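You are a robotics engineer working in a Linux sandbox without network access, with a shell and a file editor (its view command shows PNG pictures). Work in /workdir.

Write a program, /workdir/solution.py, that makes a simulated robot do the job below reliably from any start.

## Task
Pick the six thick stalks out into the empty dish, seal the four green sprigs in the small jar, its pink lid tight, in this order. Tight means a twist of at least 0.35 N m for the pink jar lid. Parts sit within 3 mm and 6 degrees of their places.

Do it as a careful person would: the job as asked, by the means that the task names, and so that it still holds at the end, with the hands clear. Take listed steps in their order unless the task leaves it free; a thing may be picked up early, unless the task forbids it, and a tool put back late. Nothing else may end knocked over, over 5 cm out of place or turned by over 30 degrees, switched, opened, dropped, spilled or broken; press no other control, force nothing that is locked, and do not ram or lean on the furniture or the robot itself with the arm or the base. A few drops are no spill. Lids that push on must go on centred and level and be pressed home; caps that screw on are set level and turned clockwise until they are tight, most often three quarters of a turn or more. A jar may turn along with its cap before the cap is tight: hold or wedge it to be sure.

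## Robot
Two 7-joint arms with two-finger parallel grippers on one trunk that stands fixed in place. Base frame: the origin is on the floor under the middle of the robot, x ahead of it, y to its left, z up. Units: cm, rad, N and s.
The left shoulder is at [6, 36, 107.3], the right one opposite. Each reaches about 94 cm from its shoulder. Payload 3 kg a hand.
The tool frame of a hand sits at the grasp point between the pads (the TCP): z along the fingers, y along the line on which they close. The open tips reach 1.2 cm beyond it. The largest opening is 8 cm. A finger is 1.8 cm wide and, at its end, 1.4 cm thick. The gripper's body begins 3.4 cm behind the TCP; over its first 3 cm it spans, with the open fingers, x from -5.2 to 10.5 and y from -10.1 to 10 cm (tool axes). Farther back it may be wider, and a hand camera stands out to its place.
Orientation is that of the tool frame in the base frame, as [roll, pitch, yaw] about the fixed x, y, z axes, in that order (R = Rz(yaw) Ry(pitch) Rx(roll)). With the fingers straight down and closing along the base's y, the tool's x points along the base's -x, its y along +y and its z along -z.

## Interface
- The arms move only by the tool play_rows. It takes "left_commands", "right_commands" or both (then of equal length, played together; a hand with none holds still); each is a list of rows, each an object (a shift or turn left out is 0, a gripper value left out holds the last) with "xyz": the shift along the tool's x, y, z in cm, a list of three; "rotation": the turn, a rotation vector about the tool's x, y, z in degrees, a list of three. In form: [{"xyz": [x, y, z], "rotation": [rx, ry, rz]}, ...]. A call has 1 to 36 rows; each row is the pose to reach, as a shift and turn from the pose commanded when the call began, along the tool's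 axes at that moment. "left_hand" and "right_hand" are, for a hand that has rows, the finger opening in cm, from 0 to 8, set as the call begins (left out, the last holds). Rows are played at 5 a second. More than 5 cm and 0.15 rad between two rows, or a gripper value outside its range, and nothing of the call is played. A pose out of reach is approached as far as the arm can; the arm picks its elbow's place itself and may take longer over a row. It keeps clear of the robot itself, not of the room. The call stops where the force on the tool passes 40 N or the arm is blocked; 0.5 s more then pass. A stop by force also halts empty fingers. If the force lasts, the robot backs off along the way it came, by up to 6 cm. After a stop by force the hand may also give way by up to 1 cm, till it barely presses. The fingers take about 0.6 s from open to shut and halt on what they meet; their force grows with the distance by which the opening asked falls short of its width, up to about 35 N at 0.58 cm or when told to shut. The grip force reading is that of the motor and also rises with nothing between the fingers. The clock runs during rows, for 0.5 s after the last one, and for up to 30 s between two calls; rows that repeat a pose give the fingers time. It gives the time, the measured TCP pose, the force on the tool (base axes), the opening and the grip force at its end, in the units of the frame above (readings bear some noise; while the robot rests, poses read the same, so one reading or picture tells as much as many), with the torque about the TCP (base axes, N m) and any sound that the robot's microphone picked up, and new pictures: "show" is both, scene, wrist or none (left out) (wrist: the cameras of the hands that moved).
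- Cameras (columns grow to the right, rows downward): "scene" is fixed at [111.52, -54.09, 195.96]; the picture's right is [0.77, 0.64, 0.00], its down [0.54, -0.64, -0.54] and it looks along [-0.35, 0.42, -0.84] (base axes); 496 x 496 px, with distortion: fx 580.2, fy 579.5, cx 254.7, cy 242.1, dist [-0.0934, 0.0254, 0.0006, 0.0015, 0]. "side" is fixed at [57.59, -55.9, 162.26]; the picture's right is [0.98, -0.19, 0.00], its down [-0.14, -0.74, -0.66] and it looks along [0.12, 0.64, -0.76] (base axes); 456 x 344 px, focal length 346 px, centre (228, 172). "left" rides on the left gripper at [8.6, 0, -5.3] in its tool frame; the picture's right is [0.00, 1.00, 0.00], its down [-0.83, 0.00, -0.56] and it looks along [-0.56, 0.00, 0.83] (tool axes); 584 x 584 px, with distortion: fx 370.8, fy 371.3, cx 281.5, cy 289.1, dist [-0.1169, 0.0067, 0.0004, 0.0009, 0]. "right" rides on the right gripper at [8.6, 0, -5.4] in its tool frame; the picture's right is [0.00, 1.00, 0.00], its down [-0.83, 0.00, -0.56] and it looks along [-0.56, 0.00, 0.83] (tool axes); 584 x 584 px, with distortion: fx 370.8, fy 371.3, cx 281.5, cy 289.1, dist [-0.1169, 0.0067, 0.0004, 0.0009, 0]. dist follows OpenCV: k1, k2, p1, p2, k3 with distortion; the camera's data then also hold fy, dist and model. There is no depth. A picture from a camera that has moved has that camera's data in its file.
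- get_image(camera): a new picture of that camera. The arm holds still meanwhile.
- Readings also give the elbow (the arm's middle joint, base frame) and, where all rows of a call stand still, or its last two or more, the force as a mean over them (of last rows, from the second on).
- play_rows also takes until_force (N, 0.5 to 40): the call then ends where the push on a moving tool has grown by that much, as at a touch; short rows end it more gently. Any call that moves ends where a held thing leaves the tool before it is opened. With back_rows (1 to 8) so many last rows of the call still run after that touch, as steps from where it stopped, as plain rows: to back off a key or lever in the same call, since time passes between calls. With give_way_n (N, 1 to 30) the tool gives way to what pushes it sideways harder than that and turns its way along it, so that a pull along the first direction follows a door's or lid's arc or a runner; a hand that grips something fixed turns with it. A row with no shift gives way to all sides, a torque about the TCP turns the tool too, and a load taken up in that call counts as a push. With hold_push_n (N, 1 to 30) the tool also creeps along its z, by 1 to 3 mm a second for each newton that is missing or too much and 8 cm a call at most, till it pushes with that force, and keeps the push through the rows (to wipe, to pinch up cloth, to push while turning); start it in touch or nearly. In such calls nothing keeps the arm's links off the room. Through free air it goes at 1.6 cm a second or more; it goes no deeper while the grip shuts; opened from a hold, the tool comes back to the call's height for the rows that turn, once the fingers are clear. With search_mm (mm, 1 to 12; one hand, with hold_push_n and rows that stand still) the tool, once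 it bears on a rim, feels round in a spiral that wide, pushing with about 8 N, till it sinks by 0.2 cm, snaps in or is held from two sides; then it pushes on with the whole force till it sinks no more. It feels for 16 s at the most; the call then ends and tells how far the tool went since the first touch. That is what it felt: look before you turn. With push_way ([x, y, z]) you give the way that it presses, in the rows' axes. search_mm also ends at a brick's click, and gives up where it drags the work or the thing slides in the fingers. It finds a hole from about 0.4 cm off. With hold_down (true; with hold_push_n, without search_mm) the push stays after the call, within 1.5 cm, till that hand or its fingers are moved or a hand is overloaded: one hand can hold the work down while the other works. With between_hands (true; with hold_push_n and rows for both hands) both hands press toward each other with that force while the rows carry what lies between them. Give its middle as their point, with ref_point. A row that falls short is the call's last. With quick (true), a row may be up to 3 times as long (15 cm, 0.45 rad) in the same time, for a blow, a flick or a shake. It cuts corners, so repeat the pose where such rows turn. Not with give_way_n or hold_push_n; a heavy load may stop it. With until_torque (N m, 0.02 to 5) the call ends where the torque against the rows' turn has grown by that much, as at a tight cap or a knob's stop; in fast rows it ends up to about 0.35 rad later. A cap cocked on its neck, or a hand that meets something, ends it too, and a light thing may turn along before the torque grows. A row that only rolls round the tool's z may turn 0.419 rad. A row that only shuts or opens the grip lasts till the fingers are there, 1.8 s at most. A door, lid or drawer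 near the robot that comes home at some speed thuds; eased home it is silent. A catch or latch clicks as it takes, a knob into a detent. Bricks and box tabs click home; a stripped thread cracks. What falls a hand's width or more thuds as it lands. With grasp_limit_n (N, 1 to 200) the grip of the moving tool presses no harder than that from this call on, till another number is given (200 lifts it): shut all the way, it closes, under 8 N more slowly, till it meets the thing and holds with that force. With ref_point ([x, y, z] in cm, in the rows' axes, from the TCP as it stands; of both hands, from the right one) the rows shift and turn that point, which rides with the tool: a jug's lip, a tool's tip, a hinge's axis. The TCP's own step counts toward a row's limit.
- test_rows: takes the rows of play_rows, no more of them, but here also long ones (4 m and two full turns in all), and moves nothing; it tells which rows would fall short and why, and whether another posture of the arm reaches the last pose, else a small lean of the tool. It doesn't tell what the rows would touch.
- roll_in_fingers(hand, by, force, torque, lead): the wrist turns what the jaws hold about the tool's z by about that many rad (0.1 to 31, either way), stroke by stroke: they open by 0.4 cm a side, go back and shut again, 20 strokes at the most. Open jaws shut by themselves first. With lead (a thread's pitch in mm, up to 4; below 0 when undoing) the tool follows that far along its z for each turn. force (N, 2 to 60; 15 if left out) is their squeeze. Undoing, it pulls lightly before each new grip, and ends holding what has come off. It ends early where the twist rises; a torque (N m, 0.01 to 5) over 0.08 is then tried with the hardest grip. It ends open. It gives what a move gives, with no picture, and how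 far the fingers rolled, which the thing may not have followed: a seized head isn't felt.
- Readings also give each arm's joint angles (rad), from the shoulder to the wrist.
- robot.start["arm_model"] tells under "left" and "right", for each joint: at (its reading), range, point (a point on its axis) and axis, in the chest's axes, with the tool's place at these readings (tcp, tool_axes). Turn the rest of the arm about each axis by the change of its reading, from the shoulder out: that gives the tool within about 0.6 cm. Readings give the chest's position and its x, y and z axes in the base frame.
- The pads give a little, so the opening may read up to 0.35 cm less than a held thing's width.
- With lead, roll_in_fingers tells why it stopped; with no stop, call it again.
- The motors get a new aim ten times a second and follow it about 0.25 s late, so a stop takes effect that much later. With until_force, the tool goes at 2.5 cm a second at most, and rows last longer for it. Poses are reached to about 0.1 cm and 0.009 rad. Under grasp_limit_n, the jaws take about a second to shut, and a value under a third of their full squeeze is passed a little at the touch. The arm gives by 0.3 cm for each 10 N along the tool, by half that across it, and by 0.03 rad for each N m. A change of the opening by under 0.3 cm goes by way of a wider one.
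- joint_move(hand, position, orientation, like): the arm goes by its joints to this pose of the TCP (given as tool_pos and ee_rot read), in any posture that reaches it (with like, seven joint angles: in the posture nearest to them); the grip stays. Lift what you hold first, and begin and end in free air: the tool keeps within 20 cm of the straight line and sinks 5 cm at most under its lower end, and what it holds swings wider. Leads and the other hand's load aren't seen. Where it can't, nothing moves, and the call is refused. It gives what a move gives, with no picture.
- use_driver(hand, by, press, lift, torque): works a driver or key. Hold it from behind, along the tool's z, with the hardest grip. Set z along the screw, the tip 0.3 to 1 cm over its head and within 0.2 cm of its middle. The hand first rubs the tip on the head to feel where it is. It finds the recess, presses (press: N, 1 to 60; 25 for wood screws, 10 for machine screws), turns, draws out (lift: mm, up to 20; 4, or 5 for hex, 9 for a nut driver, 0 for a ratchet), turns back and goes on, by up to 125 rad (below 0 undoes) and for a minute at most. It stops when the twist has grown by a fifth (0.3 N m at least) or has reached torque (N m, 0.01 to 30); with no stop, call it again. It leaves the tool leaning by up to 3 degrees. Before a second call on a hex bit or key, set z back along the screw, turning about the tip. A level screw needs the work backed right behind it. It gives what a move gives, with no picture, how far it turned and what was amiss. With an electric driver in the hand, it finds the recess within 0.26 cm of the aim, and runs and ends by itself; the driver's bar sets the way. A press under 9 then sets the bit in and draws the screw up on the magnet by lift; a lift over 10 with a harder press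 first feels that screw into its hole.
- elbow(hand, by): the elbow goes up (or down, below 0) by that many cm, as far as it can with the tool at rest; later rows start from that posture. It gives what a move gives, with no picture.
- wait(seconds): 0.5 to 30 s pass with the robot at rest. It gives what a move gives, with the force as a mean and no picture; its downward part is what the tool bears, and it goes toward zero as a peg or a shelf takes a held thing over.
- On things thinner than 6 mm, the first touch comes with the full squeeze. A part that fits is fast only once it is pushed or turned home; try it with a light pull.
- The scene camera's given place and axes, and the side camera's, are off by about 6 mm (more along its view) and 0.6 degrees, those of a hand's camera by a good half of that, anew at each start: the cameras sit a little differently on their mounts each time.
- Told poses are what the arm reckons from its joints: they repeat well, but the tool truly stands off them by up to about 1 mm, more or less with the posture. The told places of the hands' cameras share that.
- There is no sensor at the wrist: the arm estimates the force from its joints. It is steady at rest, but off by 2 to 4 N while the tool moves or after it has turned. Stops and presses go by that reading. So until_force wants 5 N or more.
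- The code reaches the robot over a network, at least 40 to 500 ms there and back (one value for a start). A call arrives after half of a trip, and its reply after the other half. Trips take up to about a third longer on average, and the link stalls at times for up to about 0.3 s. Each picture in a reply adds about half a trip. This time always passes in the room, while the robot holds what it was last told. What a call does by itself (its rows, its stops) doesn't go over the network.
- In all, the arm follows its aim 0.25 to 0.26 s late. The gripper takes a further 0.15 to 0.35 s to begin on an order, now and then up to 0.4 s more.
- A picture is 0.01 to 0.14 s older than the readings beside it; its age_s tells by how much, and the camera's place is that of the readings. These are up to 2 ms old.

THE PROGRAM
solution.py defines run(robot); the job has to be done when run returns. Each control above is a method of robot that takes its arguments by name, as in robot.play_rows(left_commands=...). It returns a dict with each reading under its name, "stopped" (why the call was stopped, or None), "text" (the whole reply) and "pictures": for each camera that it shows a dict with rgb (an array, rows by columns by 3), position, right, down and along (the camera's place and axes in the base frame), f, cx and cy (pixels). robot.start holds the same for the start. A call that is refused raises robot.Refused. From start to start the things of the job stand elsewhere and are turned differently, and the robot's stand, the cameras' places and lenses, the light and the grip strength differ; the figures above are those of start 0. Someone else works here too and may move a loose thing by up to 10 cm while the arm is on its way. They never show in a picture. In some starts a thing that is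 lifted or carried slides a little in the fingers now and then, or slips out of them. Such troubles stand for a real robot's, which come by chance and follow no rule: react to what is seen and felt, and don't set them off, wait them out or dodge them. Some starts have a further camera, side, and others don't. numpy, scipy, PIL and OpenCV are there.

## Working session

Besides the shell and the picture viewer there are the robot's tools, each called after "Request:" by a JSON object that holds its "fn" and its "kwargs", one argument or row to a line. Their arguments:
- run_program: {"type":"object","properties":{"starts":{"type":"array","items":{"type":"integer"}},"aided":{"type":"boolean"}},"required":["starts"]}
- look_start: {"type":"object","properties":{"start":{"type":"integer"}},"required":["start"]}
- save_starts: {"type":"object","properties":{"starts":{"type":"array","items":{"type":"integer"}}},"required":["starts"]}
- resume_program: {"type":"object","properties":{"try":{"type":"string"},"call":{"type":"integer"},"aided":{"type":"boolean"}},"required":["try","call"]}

Start 0 reads:
clock: 0.0
left_tool_pos: [58.76, 30.15, 110.96]
left_ee_rot: [3.142, 0.0, -3.141]
left_ft_force: [0.0, 0.0, 0.0]
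left_moment: [0.0, 0.0, 0.0]
left_grip_width: 8.02
left_grasp_force: 0.0
left_joint angles: [0.089, -0.077, 0.021, 2.059, 0.002, 1.159, 0.11]
left_elbow: [11.71, 35.3, 139.4]
right_tool_pos: [48.4, -18.79, 109.28]
right_ee_rot: [3.141, 0.0, -3.14]
right_ft_force: [0.0, 0.0, 0.0]
right_moment: [0.0, 0.0, 0.0]
right_grip_width: 8.02
right_grasp_force: 0.0
right_joint angles: [0.211, -0.29, 0.162, 2.323, 0.051, 1.105, 0.342]
right_elbow: [4.5, -35.0, 139.89]
chest position: [0.0, 0.0, 107.31]
chest axes: [[1.0, 0.0, 0.0], [0.0, 1.0, 0.0], [0.0, 0.0, 1.0]]
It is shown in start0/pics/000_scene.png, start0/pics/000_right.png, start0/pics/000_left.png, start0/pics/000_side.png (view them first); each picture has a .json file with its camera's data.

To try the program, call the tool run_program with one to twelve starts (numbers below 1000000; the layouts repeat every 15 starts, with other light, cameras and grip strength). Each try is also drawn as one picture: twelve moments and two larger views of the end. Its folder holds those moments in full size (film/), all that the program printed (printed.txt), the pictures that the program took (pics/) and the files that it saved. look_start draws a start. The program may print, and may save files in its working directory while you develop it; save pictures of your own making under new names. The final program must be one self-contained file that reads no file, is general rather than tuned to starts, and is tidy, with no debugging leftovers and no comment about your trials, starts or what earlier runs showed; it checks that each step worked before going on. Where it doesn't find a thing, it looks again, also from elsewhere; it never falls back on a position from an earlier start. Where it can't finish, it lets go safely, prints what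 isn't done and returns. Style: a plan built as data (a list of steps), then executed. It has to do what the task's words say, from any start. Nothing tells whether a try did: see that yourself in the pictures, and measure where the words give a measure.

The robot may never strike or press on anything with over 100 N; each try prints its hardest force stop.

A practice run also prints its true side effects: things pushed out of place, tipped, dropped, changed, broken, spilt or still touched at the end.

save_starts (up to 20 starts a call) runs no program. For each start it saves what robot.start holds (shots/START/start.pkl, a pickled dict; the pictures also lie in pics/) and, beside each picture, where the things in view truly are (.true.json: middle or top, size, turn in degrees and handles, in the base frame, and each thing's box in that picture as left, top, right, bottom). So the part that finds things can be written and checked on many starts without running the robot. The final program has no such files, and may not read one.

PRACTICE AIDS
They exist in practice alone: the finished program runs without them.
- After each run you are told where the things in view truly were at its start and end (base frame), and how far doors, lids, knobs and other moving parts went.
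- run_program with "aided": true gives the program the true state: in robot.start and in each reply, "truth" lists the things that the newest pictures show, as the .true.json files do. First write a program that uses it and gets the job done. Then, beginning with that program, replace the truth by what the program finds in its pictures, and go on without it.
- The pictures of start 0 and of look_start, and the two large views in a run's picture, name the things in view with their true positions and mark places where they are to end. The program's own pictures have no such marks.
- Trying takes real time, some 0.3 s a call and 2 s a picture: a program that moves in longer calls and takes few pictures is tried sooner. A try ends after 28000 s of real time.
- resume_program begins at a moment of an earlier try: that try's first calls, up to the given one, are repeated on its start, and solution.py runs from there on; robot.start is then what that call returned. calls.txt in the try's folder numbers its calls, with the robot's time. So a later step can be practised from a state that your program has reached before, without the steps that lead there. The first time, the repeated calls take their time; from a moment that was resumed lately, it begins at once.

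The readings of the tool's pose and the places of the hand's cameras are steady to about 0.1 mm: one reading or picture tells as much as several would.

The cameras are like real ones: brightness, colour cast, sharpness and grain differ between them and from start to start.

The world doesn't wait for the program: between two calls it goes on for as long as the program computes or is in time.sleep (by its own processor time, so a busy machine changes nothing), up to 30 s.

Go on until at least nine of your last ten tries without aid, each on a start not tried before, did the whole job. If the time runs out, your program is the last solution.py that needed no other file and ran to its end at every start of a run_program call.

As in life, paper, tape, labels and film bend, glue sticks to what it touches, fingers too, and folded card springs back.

```bash
cd /workdir; ls -laR . | head -50; for f in start0/pics/*.json; do echo $f; cat $f; echo; done; nproc; free -g; python3 -c "import cv2,scipy,numpy,sys;print(cv2.__version__,scipy.__version__,numpy.__version__,sys.version)"
```

```text
.:
total 16
drwxr-xr-x  4 agent agent 4096 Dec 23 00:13 .
drwxr-xr-x 22 root  root  4096 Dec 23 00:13 ..
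drwxr-xr-x  2 agent agent 4096 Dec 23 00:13 pics
drwxr-xr-x  3 agent agent 4096 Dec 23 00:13 start0

./pics:
total 8
drwxr-xr-x 2 agent agent 4096 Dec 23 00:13 .
drwxr-xr-x 4 agent agent 4096 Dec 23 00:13 ..

./start0:
total 12
drwxr-xr-x 3 agent agent 4096 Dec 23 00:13 .
drwxr-xr-x 4 agent agent 4096 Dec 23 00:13 ..
drwxr-xr-x 2 agent agent 4096 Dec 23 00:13 pics

./start0/pics:
total 1628
drwxr-xr-x 2 agent agent   4096 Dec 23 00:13 .
drwxr-xr-x 3 agent agent   4096 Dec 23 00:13 ..
-rw-r--r-- 1 agent agent    270 Jan  1  1970 000_left.json
-rw-r--r-- 1 agent agent 422227 Jan  1  1970 000_left.png
-rw-r--r-- 1 agent agent    274 Jan  1  1970 000_right.json
-rw-r--r-- 1 agent agent 467157 Jan  1  1970 000_right.png
-rw-r--r-- 1 agent agent    274 Jan  1  1970 000_scene.json
-rw-r--r-- 1 agent agent 448999 Jan  1  1970 000_scene.png
-rw-r--r-- 1 agent agent    196 Jan  1  1970 000_side.json
-rw-r--r-- 1 agent agent 294580 Jan  1  1970 000_side.png
start0/pics/000_left.json
{"position": [50.13, 30.13, 116.35], "right": [0.0031, 1.0, -0.0015], "down": [0.827, -0.0016, 0.5623], "along": [0.5623, -0.003, -0.827], "f": 370.8, "cx": 281.5, "cy": 289.1, "fy": 371.3, "dist": [-0.1169, 0.0067, 0.0004, 0.0009, 0], "model": "radial", "age_s": 0.026}
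start0/pics/000_right.json
{"position": [39.87, -18.73, 114.54], "right": [0.0017, 1.0, -0.0019], "down": [0.8277, -0.0003, 0.5612], "along": [0.5612, -0.0026, -0.8277], "f": 370.8, "cx": 281.5, "cy": 289.1, "fy": 371.3, "dist": [-0.1169, 0.0067, 0.0004, 0.0009, 0], "model": "radial", "age_s": 0.043}
start0/pics/000_scene.json
{"position": [111.52, -54.09, 195.96], "right": [0.7679, 0.6406, 0.0], "down": [0.5378, -0.6447, -0.5433], "along": [-0.348, 0.4172, -0.8395], "f": 580.2, "cx": 254.7, "cy": 242.1, "fy": 579.5, "dist": [-0.0934, 0.0254, 0.0006, 0.0015, 0], "model": "radial", "age_s": 0.023}
start0/pics/000_side.json
{"position": [57.59, -55.9, 162.26], "right": [0.9817, -0.1904, 0.0], "down": [-0.1438, -0.7417, -0.6552], "along": [0.1247, 0.6432, -0.7555], "f": 346.0, "cx": 228.0, "cy": 172.0, "age_s": 0.041}
2
               total        used        free      shared  buff/cache   available
Mem:               3           0           3           0           0           3
Swap:              0           0           0
4.12.0 1.16.1 2.3.5 3.13.15 (main, Aug  5 2026, 12:25:43) [GCC 15.3.0]
```

View /workdir/start0/pics/000_scene.png

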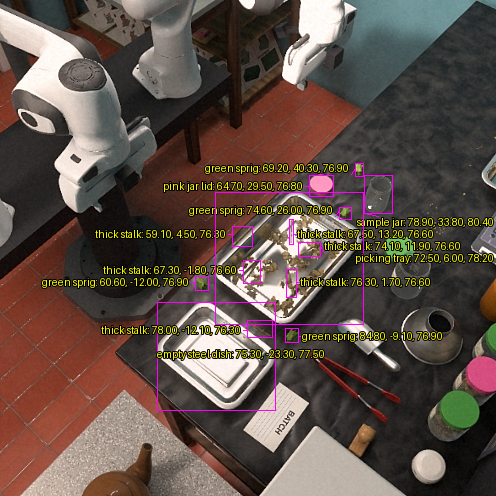

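View /workdir/start0/pics/000_right.png

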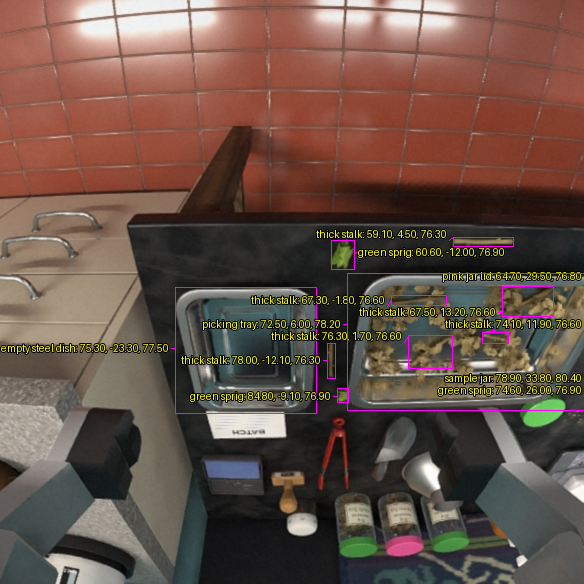

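View /workdir/start0/pics/000_left.png

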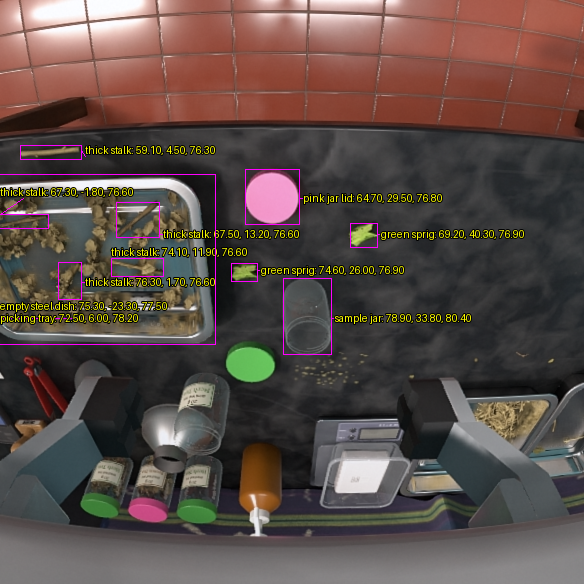

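View /workdir/start0/pics/000_side.png

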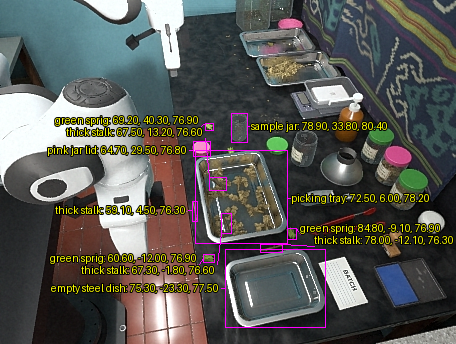

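Request:
{"fn": "save_starts", "kwargs": {
  "starts": [0,1,2,3,4,5,6,7,8,9,10,11,12,13,14,15,16,17,18,19]
}}

```text
shots/0: start.pkl, pics/000_scene.true.json, pics/000_right.true.json, pics/000_left.true.json, pics/000_side.true.json
shots/1: start.pkl, pics/000_scene.true.json, pics/000_right.true.json, pics/000_left.true.json, pics/000_side.true.json
shots/2: start.pkl, pics/000_scene.true.json, pics/000_right.true.json, pics/000_left.true.json, pics/000_side.true.json
shots/3: start.pkl, pics/000_scene.true.json, pics/000_right.true.json, pics/000_left.true.json, pics/000_side.true.json
shots/4: start.pkl, pics/000_scene.true.json, pics/000_right.true.json, pics/000_left.true.json, pics/000_side.true.json
shots/5: start.pkl, pics/000_scene.true.json, pics/000_right.true.json, pics/000_left.true.json, pics/000_side.true.json
shots/6: start.pkl, pics/000_scene.true.json, pics/000_right.true.json, pics/000_left.true.json, pics/000_side.true.json
shots/7: start.pkl, pics/000_scene.true.json, pics/000_right.true.json, pics/000_left.true.json, pics/000_side.true.json
shots/8: start.pkl, pics/000_scene.true.json, pics/000_right.true.json, pics/000_left.true.json, pics/000_side.true.json
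shots/9: start.pkl, pics/000_scene.true.json, pics/000_right.true.json, pics/000_left.true.json, pics/000_side.true.json
shots/10: start.pkl, pics/000_scene.true.json, pics/000_right.true.json, pics/000_left.true.json, pics/000_side.true.json
shots/11: start.pkl, pics/000_scene.true.json, pics/000_right.true.json, pics/000_left.true.json, pics/000_side.true.json
shots/12: start.pkl, pics/000_scene.true.json, pics/000_right.true.json, pics/000_left.true.json, pics/000_side.true.json
shots/13: start.pkl, pics/000_scene.true.json, pics/000_right.true.json, pics/000_left.true.json, pics/000_side.true.json
shots/14: start.pkl, pics/000_scene.true.json, pics/000_right.true.json, pics/000_left.true.json, pics/000_side.true.json
shots/15: start.pkl, pics/000_scene.true.json, pics/000_right.true.json, pics/000_left.true.json, pics/000_side.true.json
shots/16: start.pkl, pics/000_scene.true.json, pics/000_right.true.json, pics/000_left.true.json, pics/000_side.true.json
shots/17: start.pkl, pics/000_scene.true.json, pics/000_right.true.json, pics/000_left.true.json, pics/000_side.true.json
shots/18: start.pkl, pics/000_scene.true.json, pics/000_right.true.json, pics/000_left.true.json, pics/000_side.true.json
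shots/19: start.pkl, pics/000_scene.true.json, pics/000_right.true.json, pics/000_left.true.json, pics/000_side.true.json
```

```bash
cd /workdir; ls -R shots/0; cat shots/0/pics/000_scene.true.json; python3 -c "
import pickle
s=pickle.load(open('shots/0/start.pkl','rb'))
for k,v in s.items():
    if k=='pictures':
        for c,p in v.items(): print(c,{a:(b.shape if a=='rgb' else b) for a,b in p.items()})
    else: print(repr(k),v)
"
```

```text
shots/0:
pics
start.pkl

shots/0/pics:
000_left.json
000_left.png
000_left.true.json
000_right.json
000_right.png
000_right.true.json
000_scene.json
000_scene.png
000_scene.true.json
000_side.json
000_side.png
000_side.true.json
{"time_s": 0.0, "things": [{"name": "empty steel dish", "centre": [75.3, -23.3, 77.5], "size": [17.0, 22.6, 3.0], "yaw": -89.0, "tilt": 0, "foot_top_z": [76.0, 79.0], "box": [157, 302, 275, 410]}, {"name": "thick stalk", "centre": [74.1, 11.9, 76.6], "size": [6.6, 0.6, 0.5], "yaw": 74.0, "tilt": 0, "foot_top_z": [76.3, 76.8], "box": [298, 242, 320, 256]}, {"name": "thick stalk", "centre": [78.0, -12.1, 76.3], "size": [6.4, 0.7, 0.6], "yaw": 4.0, "tilt": 0, "foot_top_z": [76.0, 76.6], "box": [247, 320, 272, 337]}, {"name": "thick stalk", "centre": [76.3, 1.7, 76.6], "size": [7.4, 0.7, 0.6], "yaw": -40.0, "tilt": 0, "foot_top_z": [76.3, 76.9], "box": [286, 269, 296, 297]}, {"name": "thick stalk", "centre": [67.3, -1.8, 76.6], "size": [7.0, 0.6, 0.5], "yaw": -82.0, "tilt": 0, "foot_top_z": [76.3, 76.8], "box": [243, 260, 260, 283]}, {"name": "thick stalk", "centre": [59.1, 4.5, 76.3], "size": [7.2, 0.7, 0.6], "yaw": 91.0, "tilt": 0, "foot_top_z": [76.0, 76.6], "box": [232, 226, 252, 246]}, {"name": "thick stalk", "centre": [67.5, 13.2, 76.6], "size": [7.0, 0.7, 0.6], "yaw": -54.0, "tilt": 0, "foot_top_z":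 [76.3, 76.9], "box": [289, 219, 293, 244]}, {"name": "sample jar", "centre": [78.9, 33.8, 80.4], "size": [5.8, 5.8, 8.8], "yaw": 0.0, "tilt": 0, "foot_top_z": [76.0, 84.8], "box": [364, 175, 392, 213]}, {"name": "green sprig", "centre": [74.6, 26.0, 76.9], "size": [3.1, 1.9, 1.9], "yaw": 98.0, "tilt": 0, "foot_top_z": [76.0, 77.9], "box": [339, 207, 351, 219]}, {"name": "green sprig", "centre": [69.2, 40.3, 76.9], "size": [3.1, 1.9, 1.9], "yaw": 121.0, "tilt": 0, "foot_top_z": [76.0, 77.9], "box": [355, 163, 363, 176]}, {"name": "green sprig", "centre": [84.8, -9.1, 76.9], "size": [3.1, 1.9, 1.9], "yaw": 97.0, "tilt": 0, "foot_top_z": [76.0, 77.9], "box": [285, 328, 298, 342]}, {"name": "green sprig", "centre": [60.6, -12.0, 76.9], "size": [3.1, 1.9, 1.9], "yaw": -14.0, "tilt": 0, "foot_top_z": [76.0, 77.9], "box": [195, 276, 208, 290]}, {"name": "pink jar lid", "centre": [64.7, 29.5, 76.8], "size": [6.0, 6.0, 1.6], "yaw": -74.0, "tilt": 0, "foot_top_z": [76.0, 77.6], "box": [309, 175, 333, 196]}, {"name": "picking tray", "centre": [72.5, 6.0, 78.2], "size": [22.6, 32.0, 4.5], "yaw": 0.0, "tilt": 0, "foot_top_z": [76.0, 80.5], "box": [215, 192, 363, 324]}]}'stopped' None
'text' clock: 0.0
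left_tool_pos: [58.76, 30.15, 110.96]
left_ee_rot: [3.142, 0.0, -3.141]
left_ft_force: [0.0, 0.0, 0.0]
left_moment: [0.0, 0.0, 0.0]
left_grip_width: 8.02
left_grasp_force: 0.0
left_joint angles: [0.089, -0.077, 0.021, 2.059, 0.002, 1.159, 0.11]
left_elbow: [11.71, 35.3, 139.4]
right_tool_pos: [48.4, -18.79, 109.28]
right_ee_rot: [3.141, 0.0, -3.14]
right_ft_force: [0.0, 0.0, 0.0]
right_moment: [0.0, 0.0, 0.0]
right_grip_width: 8.02
right_grasp_force: 0.0
right_joint angles: [0.211, -0.29, 0.162, 2.323, 0.051, 1.105, 0.342]
right_elbow: [4.5, -35.0, 139.89]
chest position: [0.0, 0.0, 107.31]
chest axes: [[1.0, 0.0, 0.0], [0.0, 1.0, 0.0], [0.0, 0.0, 1.0]]
'clock' 0.0
'left_tool_pos' [58.76, 30.15, 110.96]
'left_ee_rot' [3.142, 0.0, -3.141]
'left_ft_force' [0.0, 0.0, 0.0]
'left_moment' [0.0, 0.0, 0.0]
'left_grip_width' 8.02
'left_grasp_force' 0.0
'left_joint angles' [0.089, -0.077, 0.021, 2.059, 0.002, 1.159, 0.11]
'left_elbow' [11.71, 35.3, 139.4]
'right_tool_pos' [48.4, -18.79, 109.28]
'right_ee_rot' [3.141, 0.0, -3.14]
'right_ft_force' [0.0, 0.0, 0.0]
'right_moment' [0.0, 0.0, 0.0]
'right_grip_width' 8.02
'right_grasp_force' 0.0
'right_joint angles' [0.211, -0.29, 0.162, 2.323, 0.051, 1.105, 0.342]
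'right_elbow' [4.5, -35.0, 139.89]
'chest position' [0.0, 0.0, 107.31]
'chest axes' [[1.0, 0.0, 0.0], [0.0, 1.0, 0.0], [0.0, 0.0, 1.0]]
scene {'position': array([111.52, -54.09, 195.96]), 'right': array([0.7679, 0.6406, 0.    ]), 'down': array([ 0.5378, -0.6447, -0.5433]), 'along': array([-0.348 ,  0.4172, -0.8395]), 'f': 580.2, 'cx': 254.7, 'cy': 242.1, 'fy': 579.5, 'dist': array([-0.0934,  0.0254,  0.0006,  0.0015,  0.    ]), 'model': 'radial', 'age_s': 0.023, 'rgb': (496, 496, 3)}
right {'position': array([ 39.87, -18.73, 114.54]), 'right': array([ 0.0017,  1.    , -0.0019]), 'down': array([ 8.277e-01, -3.000e-04,  5.612e-01]), 'along': array([ 0.5612, -0.0026, -0.8277]), 'f': 370.8, 'cx': 281.5, 'cy': 289.1, 'fy': 371.3, 'dist': array([-0.1169,  0.0067,  0.0004,  0.0009,  0.    ]), 'model': 'radial', 'age_s': 0.043, 'rgb': (584, 584, 3)}
left {'position': array([ 50.13,  30.13, 116.35]), 'right': array([ 0.0031,  1.    , -0.0015]), 'down': array([ 0.827 , -0.0016,  0.5623]), 'along': array([ 0.5623, -0.003 , -0.827 ]), 'f': 370.8, 'cx': 281.5, 'cy': 289.1, 'fy': 371.3, 'dist': array([-0.1169,  0.0067,  0.0004,  0.0009,  0.    ]), 'model': 'radial', 'age_s': 0.026, 'rgb': (584, 584, 3)}
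side {'position': array([ 57.59, -55.9 , 162.26]), 'right': array([ 0.9817, -0.1904,  0.    ]), 'down': array([-0.1438, -0.7417, -0.6552]), 'along': array([ 0.1247,  0.6432, -0.7555]), 'f': 346.0, 'cx': 228.0, 'cy': 172.0, 'age_s': 0.041, 'rgb': (344, 456, 3)}
'arm_model' {'left': {'at': [0.08936, -0.07732, 0.02059, 2.05931, 0.0014, 1.1589, 0.10908], 'range': [[-2.86234, 2.86234], [-1.72788, 1.72788], [-2.86234, 2.86234], [0.10472, 3.03687], [-2.86234, 2.86234], [-0.57596, 3.12414], [-3.64774, 2.07694]], 'point': [[6.0, 36.0, 0.0], [6.0, 36.0, 0.0], [3.57, 36.22, 31.51], [11.74, 35.31, 32.14], [50.01, 31.1, 24.36], [50.01, 31.1, 24.36], [58.77, 30.15, 13.66]], 'axis': [[0.0, 0.0, -1.0], [0.0893, 0.996, 0.0], [0.077, -0.0069, -0.997], [0.1097, 0.994, 0.0016], [-0.9112, 0.0999, 0.3997], [0.1091, 0.994, 0.0003], [-0.0008, -0.0002, 1.0]], 'slides': [False, False, False, False, False, False, False], 'tcp': [58.77, 30.15, 3.66], 'tool_axes': [[-1.0, 0.0002, -0.0008], [0.0002, 1.0, 0.0002], [0.0008, 0.0002, -1.0]]}, 'right': {'at': [0.21153, -0.28955, 0.16214, 2.32373, 0.05149, 1.10514, 0.34296], 'range': [[-2.86234, 2.86234], [-1.72788, 1.72788], [-2.86234, 2.86234], [0.10472, 3.03687], [-2.86234, 2.86234], [-0.57596, 3.12414], [-3.64774, 2.07694]], 'point': [[6.0, -36.0, 0.0], [6.0, -36.0, 0.0], [-2.82, -37.89, 30.28], [4.53, -34.95, 32.61], [40.16, -21.74, 22.7], [40.16, -21.74, 22.7], [48.44, -18.78, 11.99]], 'axis': [[0.0, 0.0, 1.0], [-0.2099, 0.9777, 0.0], [-0.2792, -0.0599, 0.9584], [-0.3584, 0.9324, -0.0461], [0.8409, 0.301, -0.4497], [-0.3371, 0.9415, -0.0002], [-0.0006, -0.0004, -1.0]], 'slides': [False, False, False, False, False, False, False], 'tcp': [48.43, -18.79, 1.99], 'tool_axes': [[-1.0, -0.0009, 0.0006], [-0.0009, 1.0, -0.0004], [-0.0006, -0.0004, -1.0]]}}
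```

```bash
cd /workdir; cat > lib_dev.py <<'E'
import pickle, json, glob, os, numpy as np, cv2
from PIL import Image
def load(n):
    s=pickle.load(open(f'shots/{n}/start.pkl','rb'))
    th={}
    for f in glob.glob(f'shots/{n}/pics/*.true.json'):
        for t in json.load(open(f))['things']:
            th[(t['name'],tuple(t['centre']))]=t
    return s,list(th.values())
def grid(ims,cols,path):
    h=max(i.shape[0] for i in ims); w=max(i.shape[1] for i in ims)
    rows=(len(ims)+cols-1)//cols
    G=np.zeros((rows*h,cols*w,3),np.uint8)
    for k,i in enumerate(ims):
        if i.ndim==2: i=np.dstack([i]*3)
        G[k//cols*h:k//cols*h+i.shape[0],k%cols*w:k%cols*w+i.shape[1]]=i
    Image.fromarray(G).save(path)
E
mkdir -p v; python3 -c "
from lib_dev import *
for n in range(20):
    s,th=load(n)
    print('==',n,s['left_tool_pos'],s['right_tool_pos'],s['chest position'],list(s['pictures']), s['pictures']['left']['rgb'].shape,s['pictures']['left']['f'],s['pictures']['scene']['position'])
    d={}
    for t in th: d.setdefault(t['name'],[]).append(t)
    for k in sorted(d):
        print('   ',k,d[k][0]['size'],' '.join('%s/%d'%(t['centre'],t['yaw']) for t in d[k]).replace(', ',','))
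"
```

```text
== 0 [58.76, 30.15, 110.96] [48.4, -18.79, 109.28] [0.0, 0.0, 107.31] ['scene', 'right', 'left', 'side'] (584, 584, 3) 370.8 [111.52 -54.09 195.96]
    empty steel dish [17.0, 22.6, 3.0] [75.3,-23.3,77.5]/-89
    green sprig [3.1, 1.9, 1.9] [74.6,26.0,76.9]/98 [69.2,40.3,76.9]/121 [84.8,-9.1,76.9]/97 [60.6,-12.0,76.9]/-14
    picking tray [22.6, 32.0, 4.5] [72.5,6.0,78.2]/0
    pink jar lid [6.0, 6.0, 1.6] [64.7,29.5,76.8]/-74
    sample jar [5.8, 5.8, 8.8] [78.9,33.8,80.4]/0
    thick stalk [6.6, 0.6, 0.5] [74.1,11.9,76.6]/74 [78.0,-12.1,76.3]/4 [76.3,1.7,76.6]/-40 [67.3,-1.8,76.6]/-82 [59.1,4.5,76.3]/91 [67.5,13.2,76.6]/-54
== 1 [43.04, 29.74, 112.06] [62.58, -12.97, 112.17] [-0.01, 0.01, 107.29] ['scene', 'right', 'left', 'side'] (584, 584, 3) 370.8 [ 27.75 -62.71 144.31]
    empty steel dish [17.0, 22.6, 3.0] [66.7,-24.1,77.5]/-104
    green sprig [3.1, 1.9, 1.9] [62.5,40.3,76.9]/93 [82.3,16.5,76.9]/-46 [56.8,24.0,76.9]/-26 [67.5,39.8,76.9]/27
    picking tray [22.6, 32.0, 4.5] [67.5,6.0,78.2]/0
    pink jar lid [6.0, 6.0, 1.6] [64.1,30.8,76.8]/-92
    sample jar [5.8, 5.8, 8.8] [72.7,32.8,80.4]/94
    thick stalk [6.6, 0.6, 0.5] [63.9,-0.2,76.6]/159 [54.6,3.2,76.3]/-101 [73.4,15.1,76.6]/-108 [69.5,-11.2,76.3]/-177 [81.3,35.8,76.3]/138 [74.4,26.4,76.3]/-169
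== 2 [34.06, 51.66, 110.09] [40.38, 7.08, 109.72] [-0.0, -0.01, 107.29] ['scene', 'right', 'left', 'side'] (584, 584, 3) 370.8 [ 82.58 -30.7  145.81]
    empty steel dish [17.0, 22.6, 3.0] [72.4,21.7,77.5]/-42
    green sprig [3.1, 1.9, 1.9] [32.9,71.1,76.9]/-38 [39.5,51.3,77.2]/-167 [43.2,33.7,76.9]/24 [52.7,55.5,77.2]/131
    open packing jar [7.6, 7.6, 10.5] [59.4,71.4,81.2]/-30
    picking tray [22.6, 32.0, 4.5] [51.5,46.2,78.2]/45
    pink jar lid [6.0, 6.0, 1.6] [31.0,57.1,76.8]/-50
    sample jar [5.8, 5.8, 8.8] [39.8,63.8,80.4]/-50
    small screw lid [7.6, 7.6, 1.4] [49.5,72.1,76.7]/-45
    thick stalk [6.6, 0.6, 0.5] [59.8,41.0,76.6]/-65 [51.0,26.1,76.3]/139 [70.1,36.7,76.3]/-128 [42.8,44.1,76.6]/-46 [41.0,71.2,76.3]/145 [33.3,44.0,76.3]/136
== 3 [55.12, 42.67, 111.57] [57.15, -14.18, 109.06] [0.0, -0.02, 107.29] ['scene', 'right', 'left', 'side'] (584, 584, 3) 370.8 [ 81.06 -56.16 151.27]
    empty steel dish [17.0, 22.6, 3.0] [62.0,-18.4,77.5]/2
    green sprig [3.1, 1.9, 1.9] [82.9,21.3,76.9]/-131 [61.3,47.4,76.9]/130 [69.3,31.0,76.9]/-68 [53.6,15.2,76.9]/-110
    picking tray [22.6, 32.0, 4.5] [67.5,11.0,78.2]/0
    pink jar lid [6.0, 6.0, 1.6] [62.7,34.7,76.8]/-89
    sample jar [5.8, 5.8, 8.8] [76.4,37.4,80.4]/-4
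    thick stalk [6.6, 0.6, 0.5] [74.6,11.6,76.6]/108 [73.2,20.4,76.6]/113 [64.5,0.4,76.6]/167 [54.5,5.3,76.3]/-87 [55.0,43.9,76.3]/37 [63.5,11.1,76.6]/-127
== 4 [50.32, 29.86, 111.45] [58.6, -16.2, 113.59] [0.01, -0.01, 107.3] ['scene', 'right', 'left', 'side'] (584, 584, 3) 370.8 [ 87.49  54.84 161.87]
    empty steel dish [17.0, 22.6, 3.0] [68.8,-22.2,77.5]/-101
    green sprig [3.1, 1.9, 1.9] [74.7,13.4,77.2]/67 [82.1,6.4,76.9]/169 [82.7,15.1,76.9]/-53 [65.6,-2.9,77.2]/95
    picking tray [22.6, 32.0, 4.5] [67.5,6.0,78.2]/0
    pink jar lid [6.0, 6.0, 1.6] [65.1,28.5,76.8]/-77
    sample jar [5.8, 5.8, 8.8] [73.4,30.4,80.4]/-77
    thick stalk [6.6, 0.6, 0.5] [54.3,5.5,76.3]/75 [69.7,6.1,76.6]/-80 [73.3,-3.4,76.6]/-81 [68.8,15.6,76.6]/-97 [76.0,37.3,76.3]/-17 [56.5,26.1,76.3]/75
== 5 [56.23, 32.69, 111.14] [64.94, -16.12, 113.33] [0.0, 0.01, 107.29] ['scene', 'right', 'left', 'side'] (584, 584, 3) 370.8 [113.26 -49.71 194.46]
    batch card [12.7, 7.6, 0.2] [88.5,-25.0,76.1]/-87
    empty steel dish [17.0, 22.6, 3.0] [69.0,-22.3,77.5]/97
    green sprig [3.1, 1.9, 1.9] [71.9,26.4,76.9]/-142 [83.9,13.1,76.9]/171 [58.2,26.7,76.9]/69 [82.8,1.7,76.9]/94
    picking tray [22.6, 32.0, 4.5] [67.5,6.0,78.2]/0
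    pink jar lid [6.0, 6.0, 1.6] [64.2,33.9,76.8]/-97
    sample jar [5.8, 5.8, 8.8] [81.6,37.7,80.4]/-6
    thick stalk [6.6, 0.6, 0.5] [79.4,28.3,76.3]/-100 [65.1,26.2,76.3]/-161 [71.0,-3.0,76.6]/40 [62.6,0.9,76.6]/-107 [70.5,3.2,76.6]/18 [54.6,12.8,76.3]/-107
== 6 [44.62, 30.95, 113.05] [58.67, -11.79, 110.83] [-0.01, 0.01, 107.31] ['scene', 'right', 'left', 'side'] (584, 584, 3) 370.8 [ 91.37 -40.81 168.12]
    empty steel dish [17.0, 22.6, 3.0] [69.5,-22.3,77.5]/-79
    green sprig [3.1, 1.9, 1.9] [53.8,5.4,76.9]/106 [61.0,39.1,76.9]/-126 [53.7,13.2,76.9]/102 [81.4,2.6,76.9]/96
    picking tray [22.6, 32.0, 4.5] [67.5,6.0,78.2]/0
    pink jar lid [6.0, 6.0, 1.6] [63.0,30.9,76.8]/-87
    sample jar [5.8, 5.8, 8.8] [74.7,40.9,80.4]/95
    thick stalk [6.6, 0.6, 0.5] [62.1,16.8,76.6]/-33 [69.6,-0.8,76.6]/1 [83.3,11.7,76.3]/53 [72.4,-4.6,76.6]/163 [78.4,30.2,76.3]/-116 [57.1,24.8,76.3]/-161
== 7 [57.61, 31.23, 104.55] [58.55, -18.76, 110.28] [-0.0, 0.01, 107.3] ['scene', 'right', 'left', 'side'] (584, 584, 3) 370.8 [ 88.69  54.44 167.96]
    empty steel dish [17.0, 22.6, 3.0] [69.0,-26.7,77.5]/-91
    green sprig [3.1, 1.9, 1.9] [59.0,31.0,76.9]/-115 [55.0,9.3,76.9]/-100 [58.3,23.7,76.9]/14 [70.2,6.7,77.2]/-16
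    open packing jar [7.6, 7.6, 10.5] [92.5,18.5,81.2]/-75
    picking tray [22.6, 32.0, 4.5] [67.5,6.0,78.2]/0
    pink jar lid [6.0, 6.0, 1.6] [66.3,27.6,76.8]/-83
    sample jar [5.8, 5.8, 8.8] [74.6,29.7,80.4]/154
    small screw lid [7.6, 7.6, 1.4] [86.0,26.0,76.7]/-90
    thick stalk [6.6, 0.6, 0.5] [63.4,-2.7,76.6]/-98 [75.7,-14.8,76.3]/-161 [81.9,16.9,76.3]/149 [82.8,1.1,76.3]/-72 [66.3,41.2,76.3]/-61 [60.3,3.0,76.6]/97
== 8 [44.43, 34.51, 105.74] [40.62, -5.87, 110.67] [0.0, 0.0, 107.31] ['scene', 'right', 'left', 'side'] (584, 584, 3) 370.8 [100.98 -52.31 150.62]
    empty steel dish [17.0, 22.6, 3.0] [65.3,-24.3,77.5]/-90
    green sprig [3.1, 1.9, 1.9] [77.2,27.0,76.9]/143 [71.1,41.6,76.9]/30 [67.2,26.5,76.9]/-118 [57.0,25.4,76.9]/-54
    picking tray [22.6, 32.0, 4.5] [66.9,5.5,78.2]/1
    pink jar lid [6.0, 6.0, 1.6] [65.2,34.8,76.8]/-78
    sample jar [5.8, 5.8, 8.8] [62.8,44.2,80.4]/-142
    thick stalk [6.6, 0.6, 0.5] [80.3,-5.4,76.3]/-102 [65.7,4.2,76.6]/-34 [74.9,1.8,76.6]/96 [61.9,-2.4,76.6]/-81 [61.6,12.1,76.6]/42 [67.8,-2.8,76.6]/108
== 9 [59.93, 31.07, 107.84] [63.44, -23.67, 111.71] [-0.02, -0.0, 107.31] ['scene', 'right', 'left', 'side'] (584, 584, 3) 370.8 [108.96 -39.61 156.11]
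    empty steel dish [17.0, 22.6, 3.0] [69.7,-23.9,77.5]/-89
    green sprig [3.1, 1.9, 1.9] [56.7,25.5,76.9]/-178 [76.7,34.6,76.9]/49 [53.6,9.0,76.9]/83 [82.1,6.9,76.9]/-55
    picking tray [22.6, 32.0, 4.5] [67.5,6.0,78.2]/0
    pink jar lid [6.0, 6.0, 1.6] [58.5,34.7,76.8]/-109
    sample jar [5.8, 5.8, 8.8] [66.3,28.9,80.4]/1
    small screw lid [7.6, 7.6, 1.4] [86.0,26.0,76.7]/-90
    teapot lid [7.3, 7.3, 4.0] [81.0,-58.3,101.4]/-80
    thick stalk [6.6, 0.6, 0.5] [82.4,-4.8,76.3]/64 [62.2,2.0,76.6]/169 [73.7,-0.9,76.6]/84 [53.9,-5.3,76.3]/-90 [71.9,14.3,76.6]/-52 [63.5,-12.7,76.3]/179
== 10 [43.44, 39.65, 107.94] [62.59, -4.69, 107.91] [0.0, 0.01, 107.29] ['scene', 'right', 'left', 'side'] (584, 584, 3) 370.8 [ 99.24 -51.3  153.87]
    empty steel dish [17.0, 22.6, 3.0] [73.7,-14.6,77.5]/-114
    green sprig [3.1, 1.9, 1.9] [84.6,43.0,76.9]/-160 [86.8,28.0,76.9]/57 [76.6,22.8,77.2]/-95 [72.1,7.7,77.2]/-90
    picking tray [22.6, 32.0, 4.5] [72.5,16.0,78.2]/0
    pink jar lid [6.0, 6.0, 1.6] [67.8,40.3,76.8]/-71
    sample jar [5.8, 5.8, 8.8] [75.0,46.9,80.4]/70
    thick stalk [6.6, 0.6, 0.5] [77.5,16.0,76.6]/-98 [73.1,18.9,76.6]/82 [86.4,12.8,76.3]/-132 [59.0,7.0,76.3]/84 [64.8,8.4,76.6]/-100 [77.9,38.4,76.3]/-26
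== 11 [62.55, 27.02, 109.42] [51.62, -21.53, 104.42] [-0.0, 0.0, 107.3] ['scene', 'right', 'left', 'side'] (584, 584, 3) 370.8 [ 91.5  -95.29 168.3 ]
    empty steel dish [17.0, 22.6, 3.0] [66.6,-26.6,77.5]/85
    green sprig [3.1, 1.9, 1.9] [75.2,37.4,76.9]/110 [53.7,3.6,76.9]/-179 [77.9,-12.7,76.9]/-29 [61.2,-0.5,77.2]/159
    open packing jar [7.6, 7.6, 10.5] [92.5,18.5,81.2]/-75
    picking tray [22.6, 32.0, 4.5] [67.5,6.0,78.2]/0
    pink jar lid [6.0, 6.0, 1.6] [62.2,33.3,76.8]/-97
    sample jar [5.8, 5.8, 8.8] [77.1,30.1,80.4]/103
    small screw lid [7.6, 7.6, 1.4] [86.0,26.0,76.7]/-90
    thick stalk [6.6, 0.6, 0.5] [82.8,5.5,76.3]/82 [66.3,4.8,76.6]/-35 [73.1,-2.2,76.6]/-76 [67.5,-13.1,76.3]/-180 [74.8,10.8,76.6]/103 [66.4,14.9,76.6]/53
== 12 [50.74, 29.79, 105.44] [55.24, -19.97, 112.27] [-0.0, 0.0, 107.32] ['scene', 'right', 'left', 'side'] (584, 584, 3) 370.8 [ 83.08  66.   157.2 ]
    empty steel dish [17.0, 22.6, 3.0] [70.1,-24.2,77.5]/117
    green sprig [3.1, 1.9, 1.9] [83.2,34.4,76.9]/-53 [82.2,16.4,76.9]/-108 [73.7,3.0,77.2]/114 [72.3,15.0,77.2]/-162
    picking tray [22.6, 32.0, 4.5] [67.5,6.0,78.2]/0
    pink jar lid [6.0, 6.0, 1.6] [60.7,31.3,76.8]/-114
    sample jar [5.8, 5.8, 8.8] [72.2,35.8,80.4]/33
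    thick stalk [6.6, 0.6, 0.5] [69.2,27.3,76.3]/-37 [53.6,23.5,76.3]/-109 [71.0,-3.0,76.6]/40 [63.0,0.5,76.6]/104 [54.8,-5.1,76.3]/103 [54.0,5.1,76.3]/-107
== 13 [56.05, 36.36, 112.48] [62.13, -17.28, 110.84] [0.01, 0.01, 107.29] ['scene', 'right', 'left', 'side'] (584, 584, 3) 370.8 [ 79.86  57.83 169.92]
    batch card [12.7, 7.6, 0.2] [88.5,-25.0,76.1]/-87
    empty steel dish [17.0, 22.6, 3.0] [69.0,-22.2,77.5]/-88
    green sprig [3.1, 1.9, 1.9] [70.9,14.9,77.2]/-19 [61.8,-1.0,77.2]/-61 [82.2,6.3,76.9]/-73 [65.7,5.9,77.2]/5
    picking tray [22.6, 32.0, 4.5] [67.5,6.0,78.2]/0
    pink jar lid [6.0, 6.0, 1.6] [67.8,31.1,76.8]/-63
    sample jar [5.8, 5.8, 8.8] [76.1,43.3,80.4]/-87
    thick stalk [6.6, 0.6, 0.5] [82.6,14.8,76.3]/-114 [58.1,27.2,76.3]/124 [71.2,-5.6,76.6]/161 [55.1,-10.3,76.3]/-90 [54.1,7.1,76.3]/72 [73.3,8.0,76.6]/-123
== 14 [42.56, 31.51, 108.73] [40.56, -6.5, 109.51] [0.01, -0.03, 107.29] ['scene', 'right', 'left', 'side'] (584, 584, 3) 370.8 [ 91.03 106.75 160.06]
    empty steel dish [17.0, 22.6, 3.0] [65.6,-22.0,77.5]/-91
    green sprig [3.1, 1.9, 1.9] [76.8,42.0,76.9]/-67 [85.4,34.2,76.9]/-162 [54.7,-8.4,76.9]/-88 [59.1,39.7,76.9]/-146
    picking tray [22.6, 32.0, 4.5] [67.5,6.0,78.2]/0
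    pink jar lid [6.0, 6.0, 1.6] [62.0,30.0,76.8]/-90
    sample jar [5.8, 5.8, 8.8] [73.0,29.5,80.4]/-90
    thick stalk [6.6, 0.6, 0.5] [78.3,27.8,76.3]/-77 [66.3,4.8,76.6]/-35 [81.9,16.4,76.3]/-95 [80.5,-1.9,76.3]/94 [82.1,6.9,76.3]/-117 [66.1,38.3,76.3]/41
== 15 [47.63, 25.85, 112.02] [58.84, -17.95, 109.11] [0.01, 0.01, 107.3] ['scene', 'right', 'left', 'side'] (584, 584, 3) 370.8 [ 92.12 -54.43 158.17]
    empty steel dish [17.0, 22.6, 3.0] [75.3,-23.3,77.5]/-89
    green sprig [3.1, 1.9, 1.9] [74.6,26.0,76.9]/98 [69.2,40.3,76.9]/121 [84.8,-9.1,76.9]/97 [60.6,-12.0,76.9]/-14
    picking tray [22.6, 32.0, 4.5] [72.5,6.0,78.2]/0
    pink jar lid [6.0, 6.0, 1.6] [64.7,29.5,76.8]/-74
    sample jar [5.8, 5.8, 8.8] [78.9,33.7,80.4]/0
    thick stalk [6.6, 0.6, 0.5] [74.1,11.9,76.6]/74 [78.0,-12.1,76.3]/4 [76.3,1.7,76.6]/-40 [67.3,-1.8,76.6]/-82 [59.1,4.4,76.3]/91 [67.5,13.2,76.6]/-54
== 16 [57.17, 35.28, 106.91] [59.22, -11.36, 107.94] [0.01, -0.0, 107.31] ['scene', 'right', 'left', 'side'] (584, 584, 3) 370.8 [112.4  -34.65 159.88]
    empty steel dish [17.0, 22.6, 3.0] [66.7,-24.1,77.5]/-104
    green sprig [3.1, 1.9, 1.9] [62.5,40.3,76.9]/93 [82.3,16.5,76.9]/-46 [56.8,24.0,76.9]/-26 [67.5,39.8,76.9]/27
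    picking tray [22.6, 32.0, 4.5] [67.5,6.0,78.2]/0
    pink jar lid [6.0, 6.0, 1.6] [64.1,30.8,76.8]/-92
    sample jar [5.8, 5.8, 8.8] [72.7,32.8,80.4]/94
    small screw lid [7.6, 7.6, 1.4] [86.0,26.0,76.7]/-90
    thick stalk [6.6, 0.6, 0.5] [63.9,-0.2,76.6]/159 [54.6,3.2,76.3]/-101 [73.4,15.1,76.6]/-108 [69.5,-11.2,76.3]/-177 [81.3,35.8,76.3]/138 [74.4,26.4,76.3]/-169
== 17 [41.01, 42.5, 109.64] [58.71, 4.01, 110.99] [0.0, 0.01, 107.31] ['scene', 'right', 'left', 'side'] (584, 584, 3) 370.8 [102.36  33.91 165.77]
    empty steel dish [17.0, 22.6, 3.0] [72.4,21.7,77.5]/-42
    green sprig [3.1, 1.9, 1.9] [32.9,71.1,76.9]/-38 [39.5,51.3,77.2]/-167 [43.2,33.7,76.9]/24 [52.7,55.5,77.2]/131
    picking tray [22.6, 32.0, 4.5] [51.5,46.2,78.2]/45
    pink jar lid [6.0, 6.0, 1.6] [31.0,57.1,76.8]/-50
    sample jar [5.8, 5.8, 8.8] [39.8,63.8,80.4]/-50
    small screw lid [7.6, 7.6, 1.4] [49.5,72.1,76.7]/-45
    thick stalk [6.6, 0.6, 0.5] [59.8,41.0,76.6]/-65 [51.0,26.1,76.3]/139 [70.1,36.7,76.3]/-128 [42.8,44.1,76.6]/-46 [41.0,71.2,76.3]/145 [33.3,44.0,76.3]/136
== 18 [46.99, 34.41, 113.55] [56.38, -12.36, 103.88] [0.01, -0.01, 107.3] ['scene', 'right', 'left', 'side'] (584, 584, 3) 370.8 [ 80.83  84.45 138.38]
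    batch card [12.7, 7.6, 0.2] [88.5,-20.0,76.1]/-87
    empty steel dish [17.0, 22.6, 3.0] [62.0,-18.4,77.5]/2
    green sprig [3.1, 1.9, 1.9] [82.9,21.3,76.9]/-131 [61.3,47.4,76.9]/130 [69.3,31.0,76.9]/-68 [53.6,15.2,76.9]/-110
    picking tray [22.6, 32.0, 4.5] [67.5,11.0,78.2]/0
    pink jar lid [6.0, 6.0, 1.6] [62.7,34.7,76.8]/-89
    sample jar [5.8, 5.8, 8.8] [76.4,37.4,80.4]/-4
    thick stalk [6.6, 0.6, 0.5] [74.6,11.6,76.6]/108 [73.2,20.4,76.6]/113 [64.5,0.4,76.6]/167 [54.5,5.3,76.3]/-87 [55.0,43.9,76.3]/37 [63.5,11.1,76.6]/-127
== 19 [47.82, 29.23, 105.73] [52.1, -21.18, 112.32] [0.01, 0.0, 107.32] ['scene', 'right', 'left', 'side'] (584, 584, 3) 370.8 [ 82.33 -58.17 155.28]
    empty steel dish [17.0, 22.6, 3.0] [68.8,-22.2,77.5]/-101
    green sprig [3.1, 1.9, 1.9] [74.7,13.4,77.2]/67 [82.1,6.4,76.9]/169 [82.7,15.2,76.9]/-53 [65.6,-2.9,77.2]/95
    picking tray [22.6, 32.0, 4.5] [67.5,6.0,78.2]/0
    pink jar lid [6.0, 6.0, 1.6] [65.1,28.5,76.8]/-77
    sample jar [5.8, 5.8, 8.8] [73.4,30.4,80.4]/-77
    thick stalk [6.6, 0.6, 0.5] [54.3,5.5,76.3]/75 [69.7,6.1,76.6]/-80 [73.3,-3.4,76.6]/-81 [68.8,15.6,76.6]/-97 [76.0,37.3,76.3]/-17 [56.5,26.1,76.3]/75
```

```bash
cd /workdir; python3 -c "
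from lib_dev import *
ims=[]
for n in range(1,5):
    s,th=load(n)
    for c in ['scene','right','left']: ims.append(s['pictures'][c]['rgb'])
grid(ims[:9],3,'v/a.png')
"
```

```text
(no output)
```

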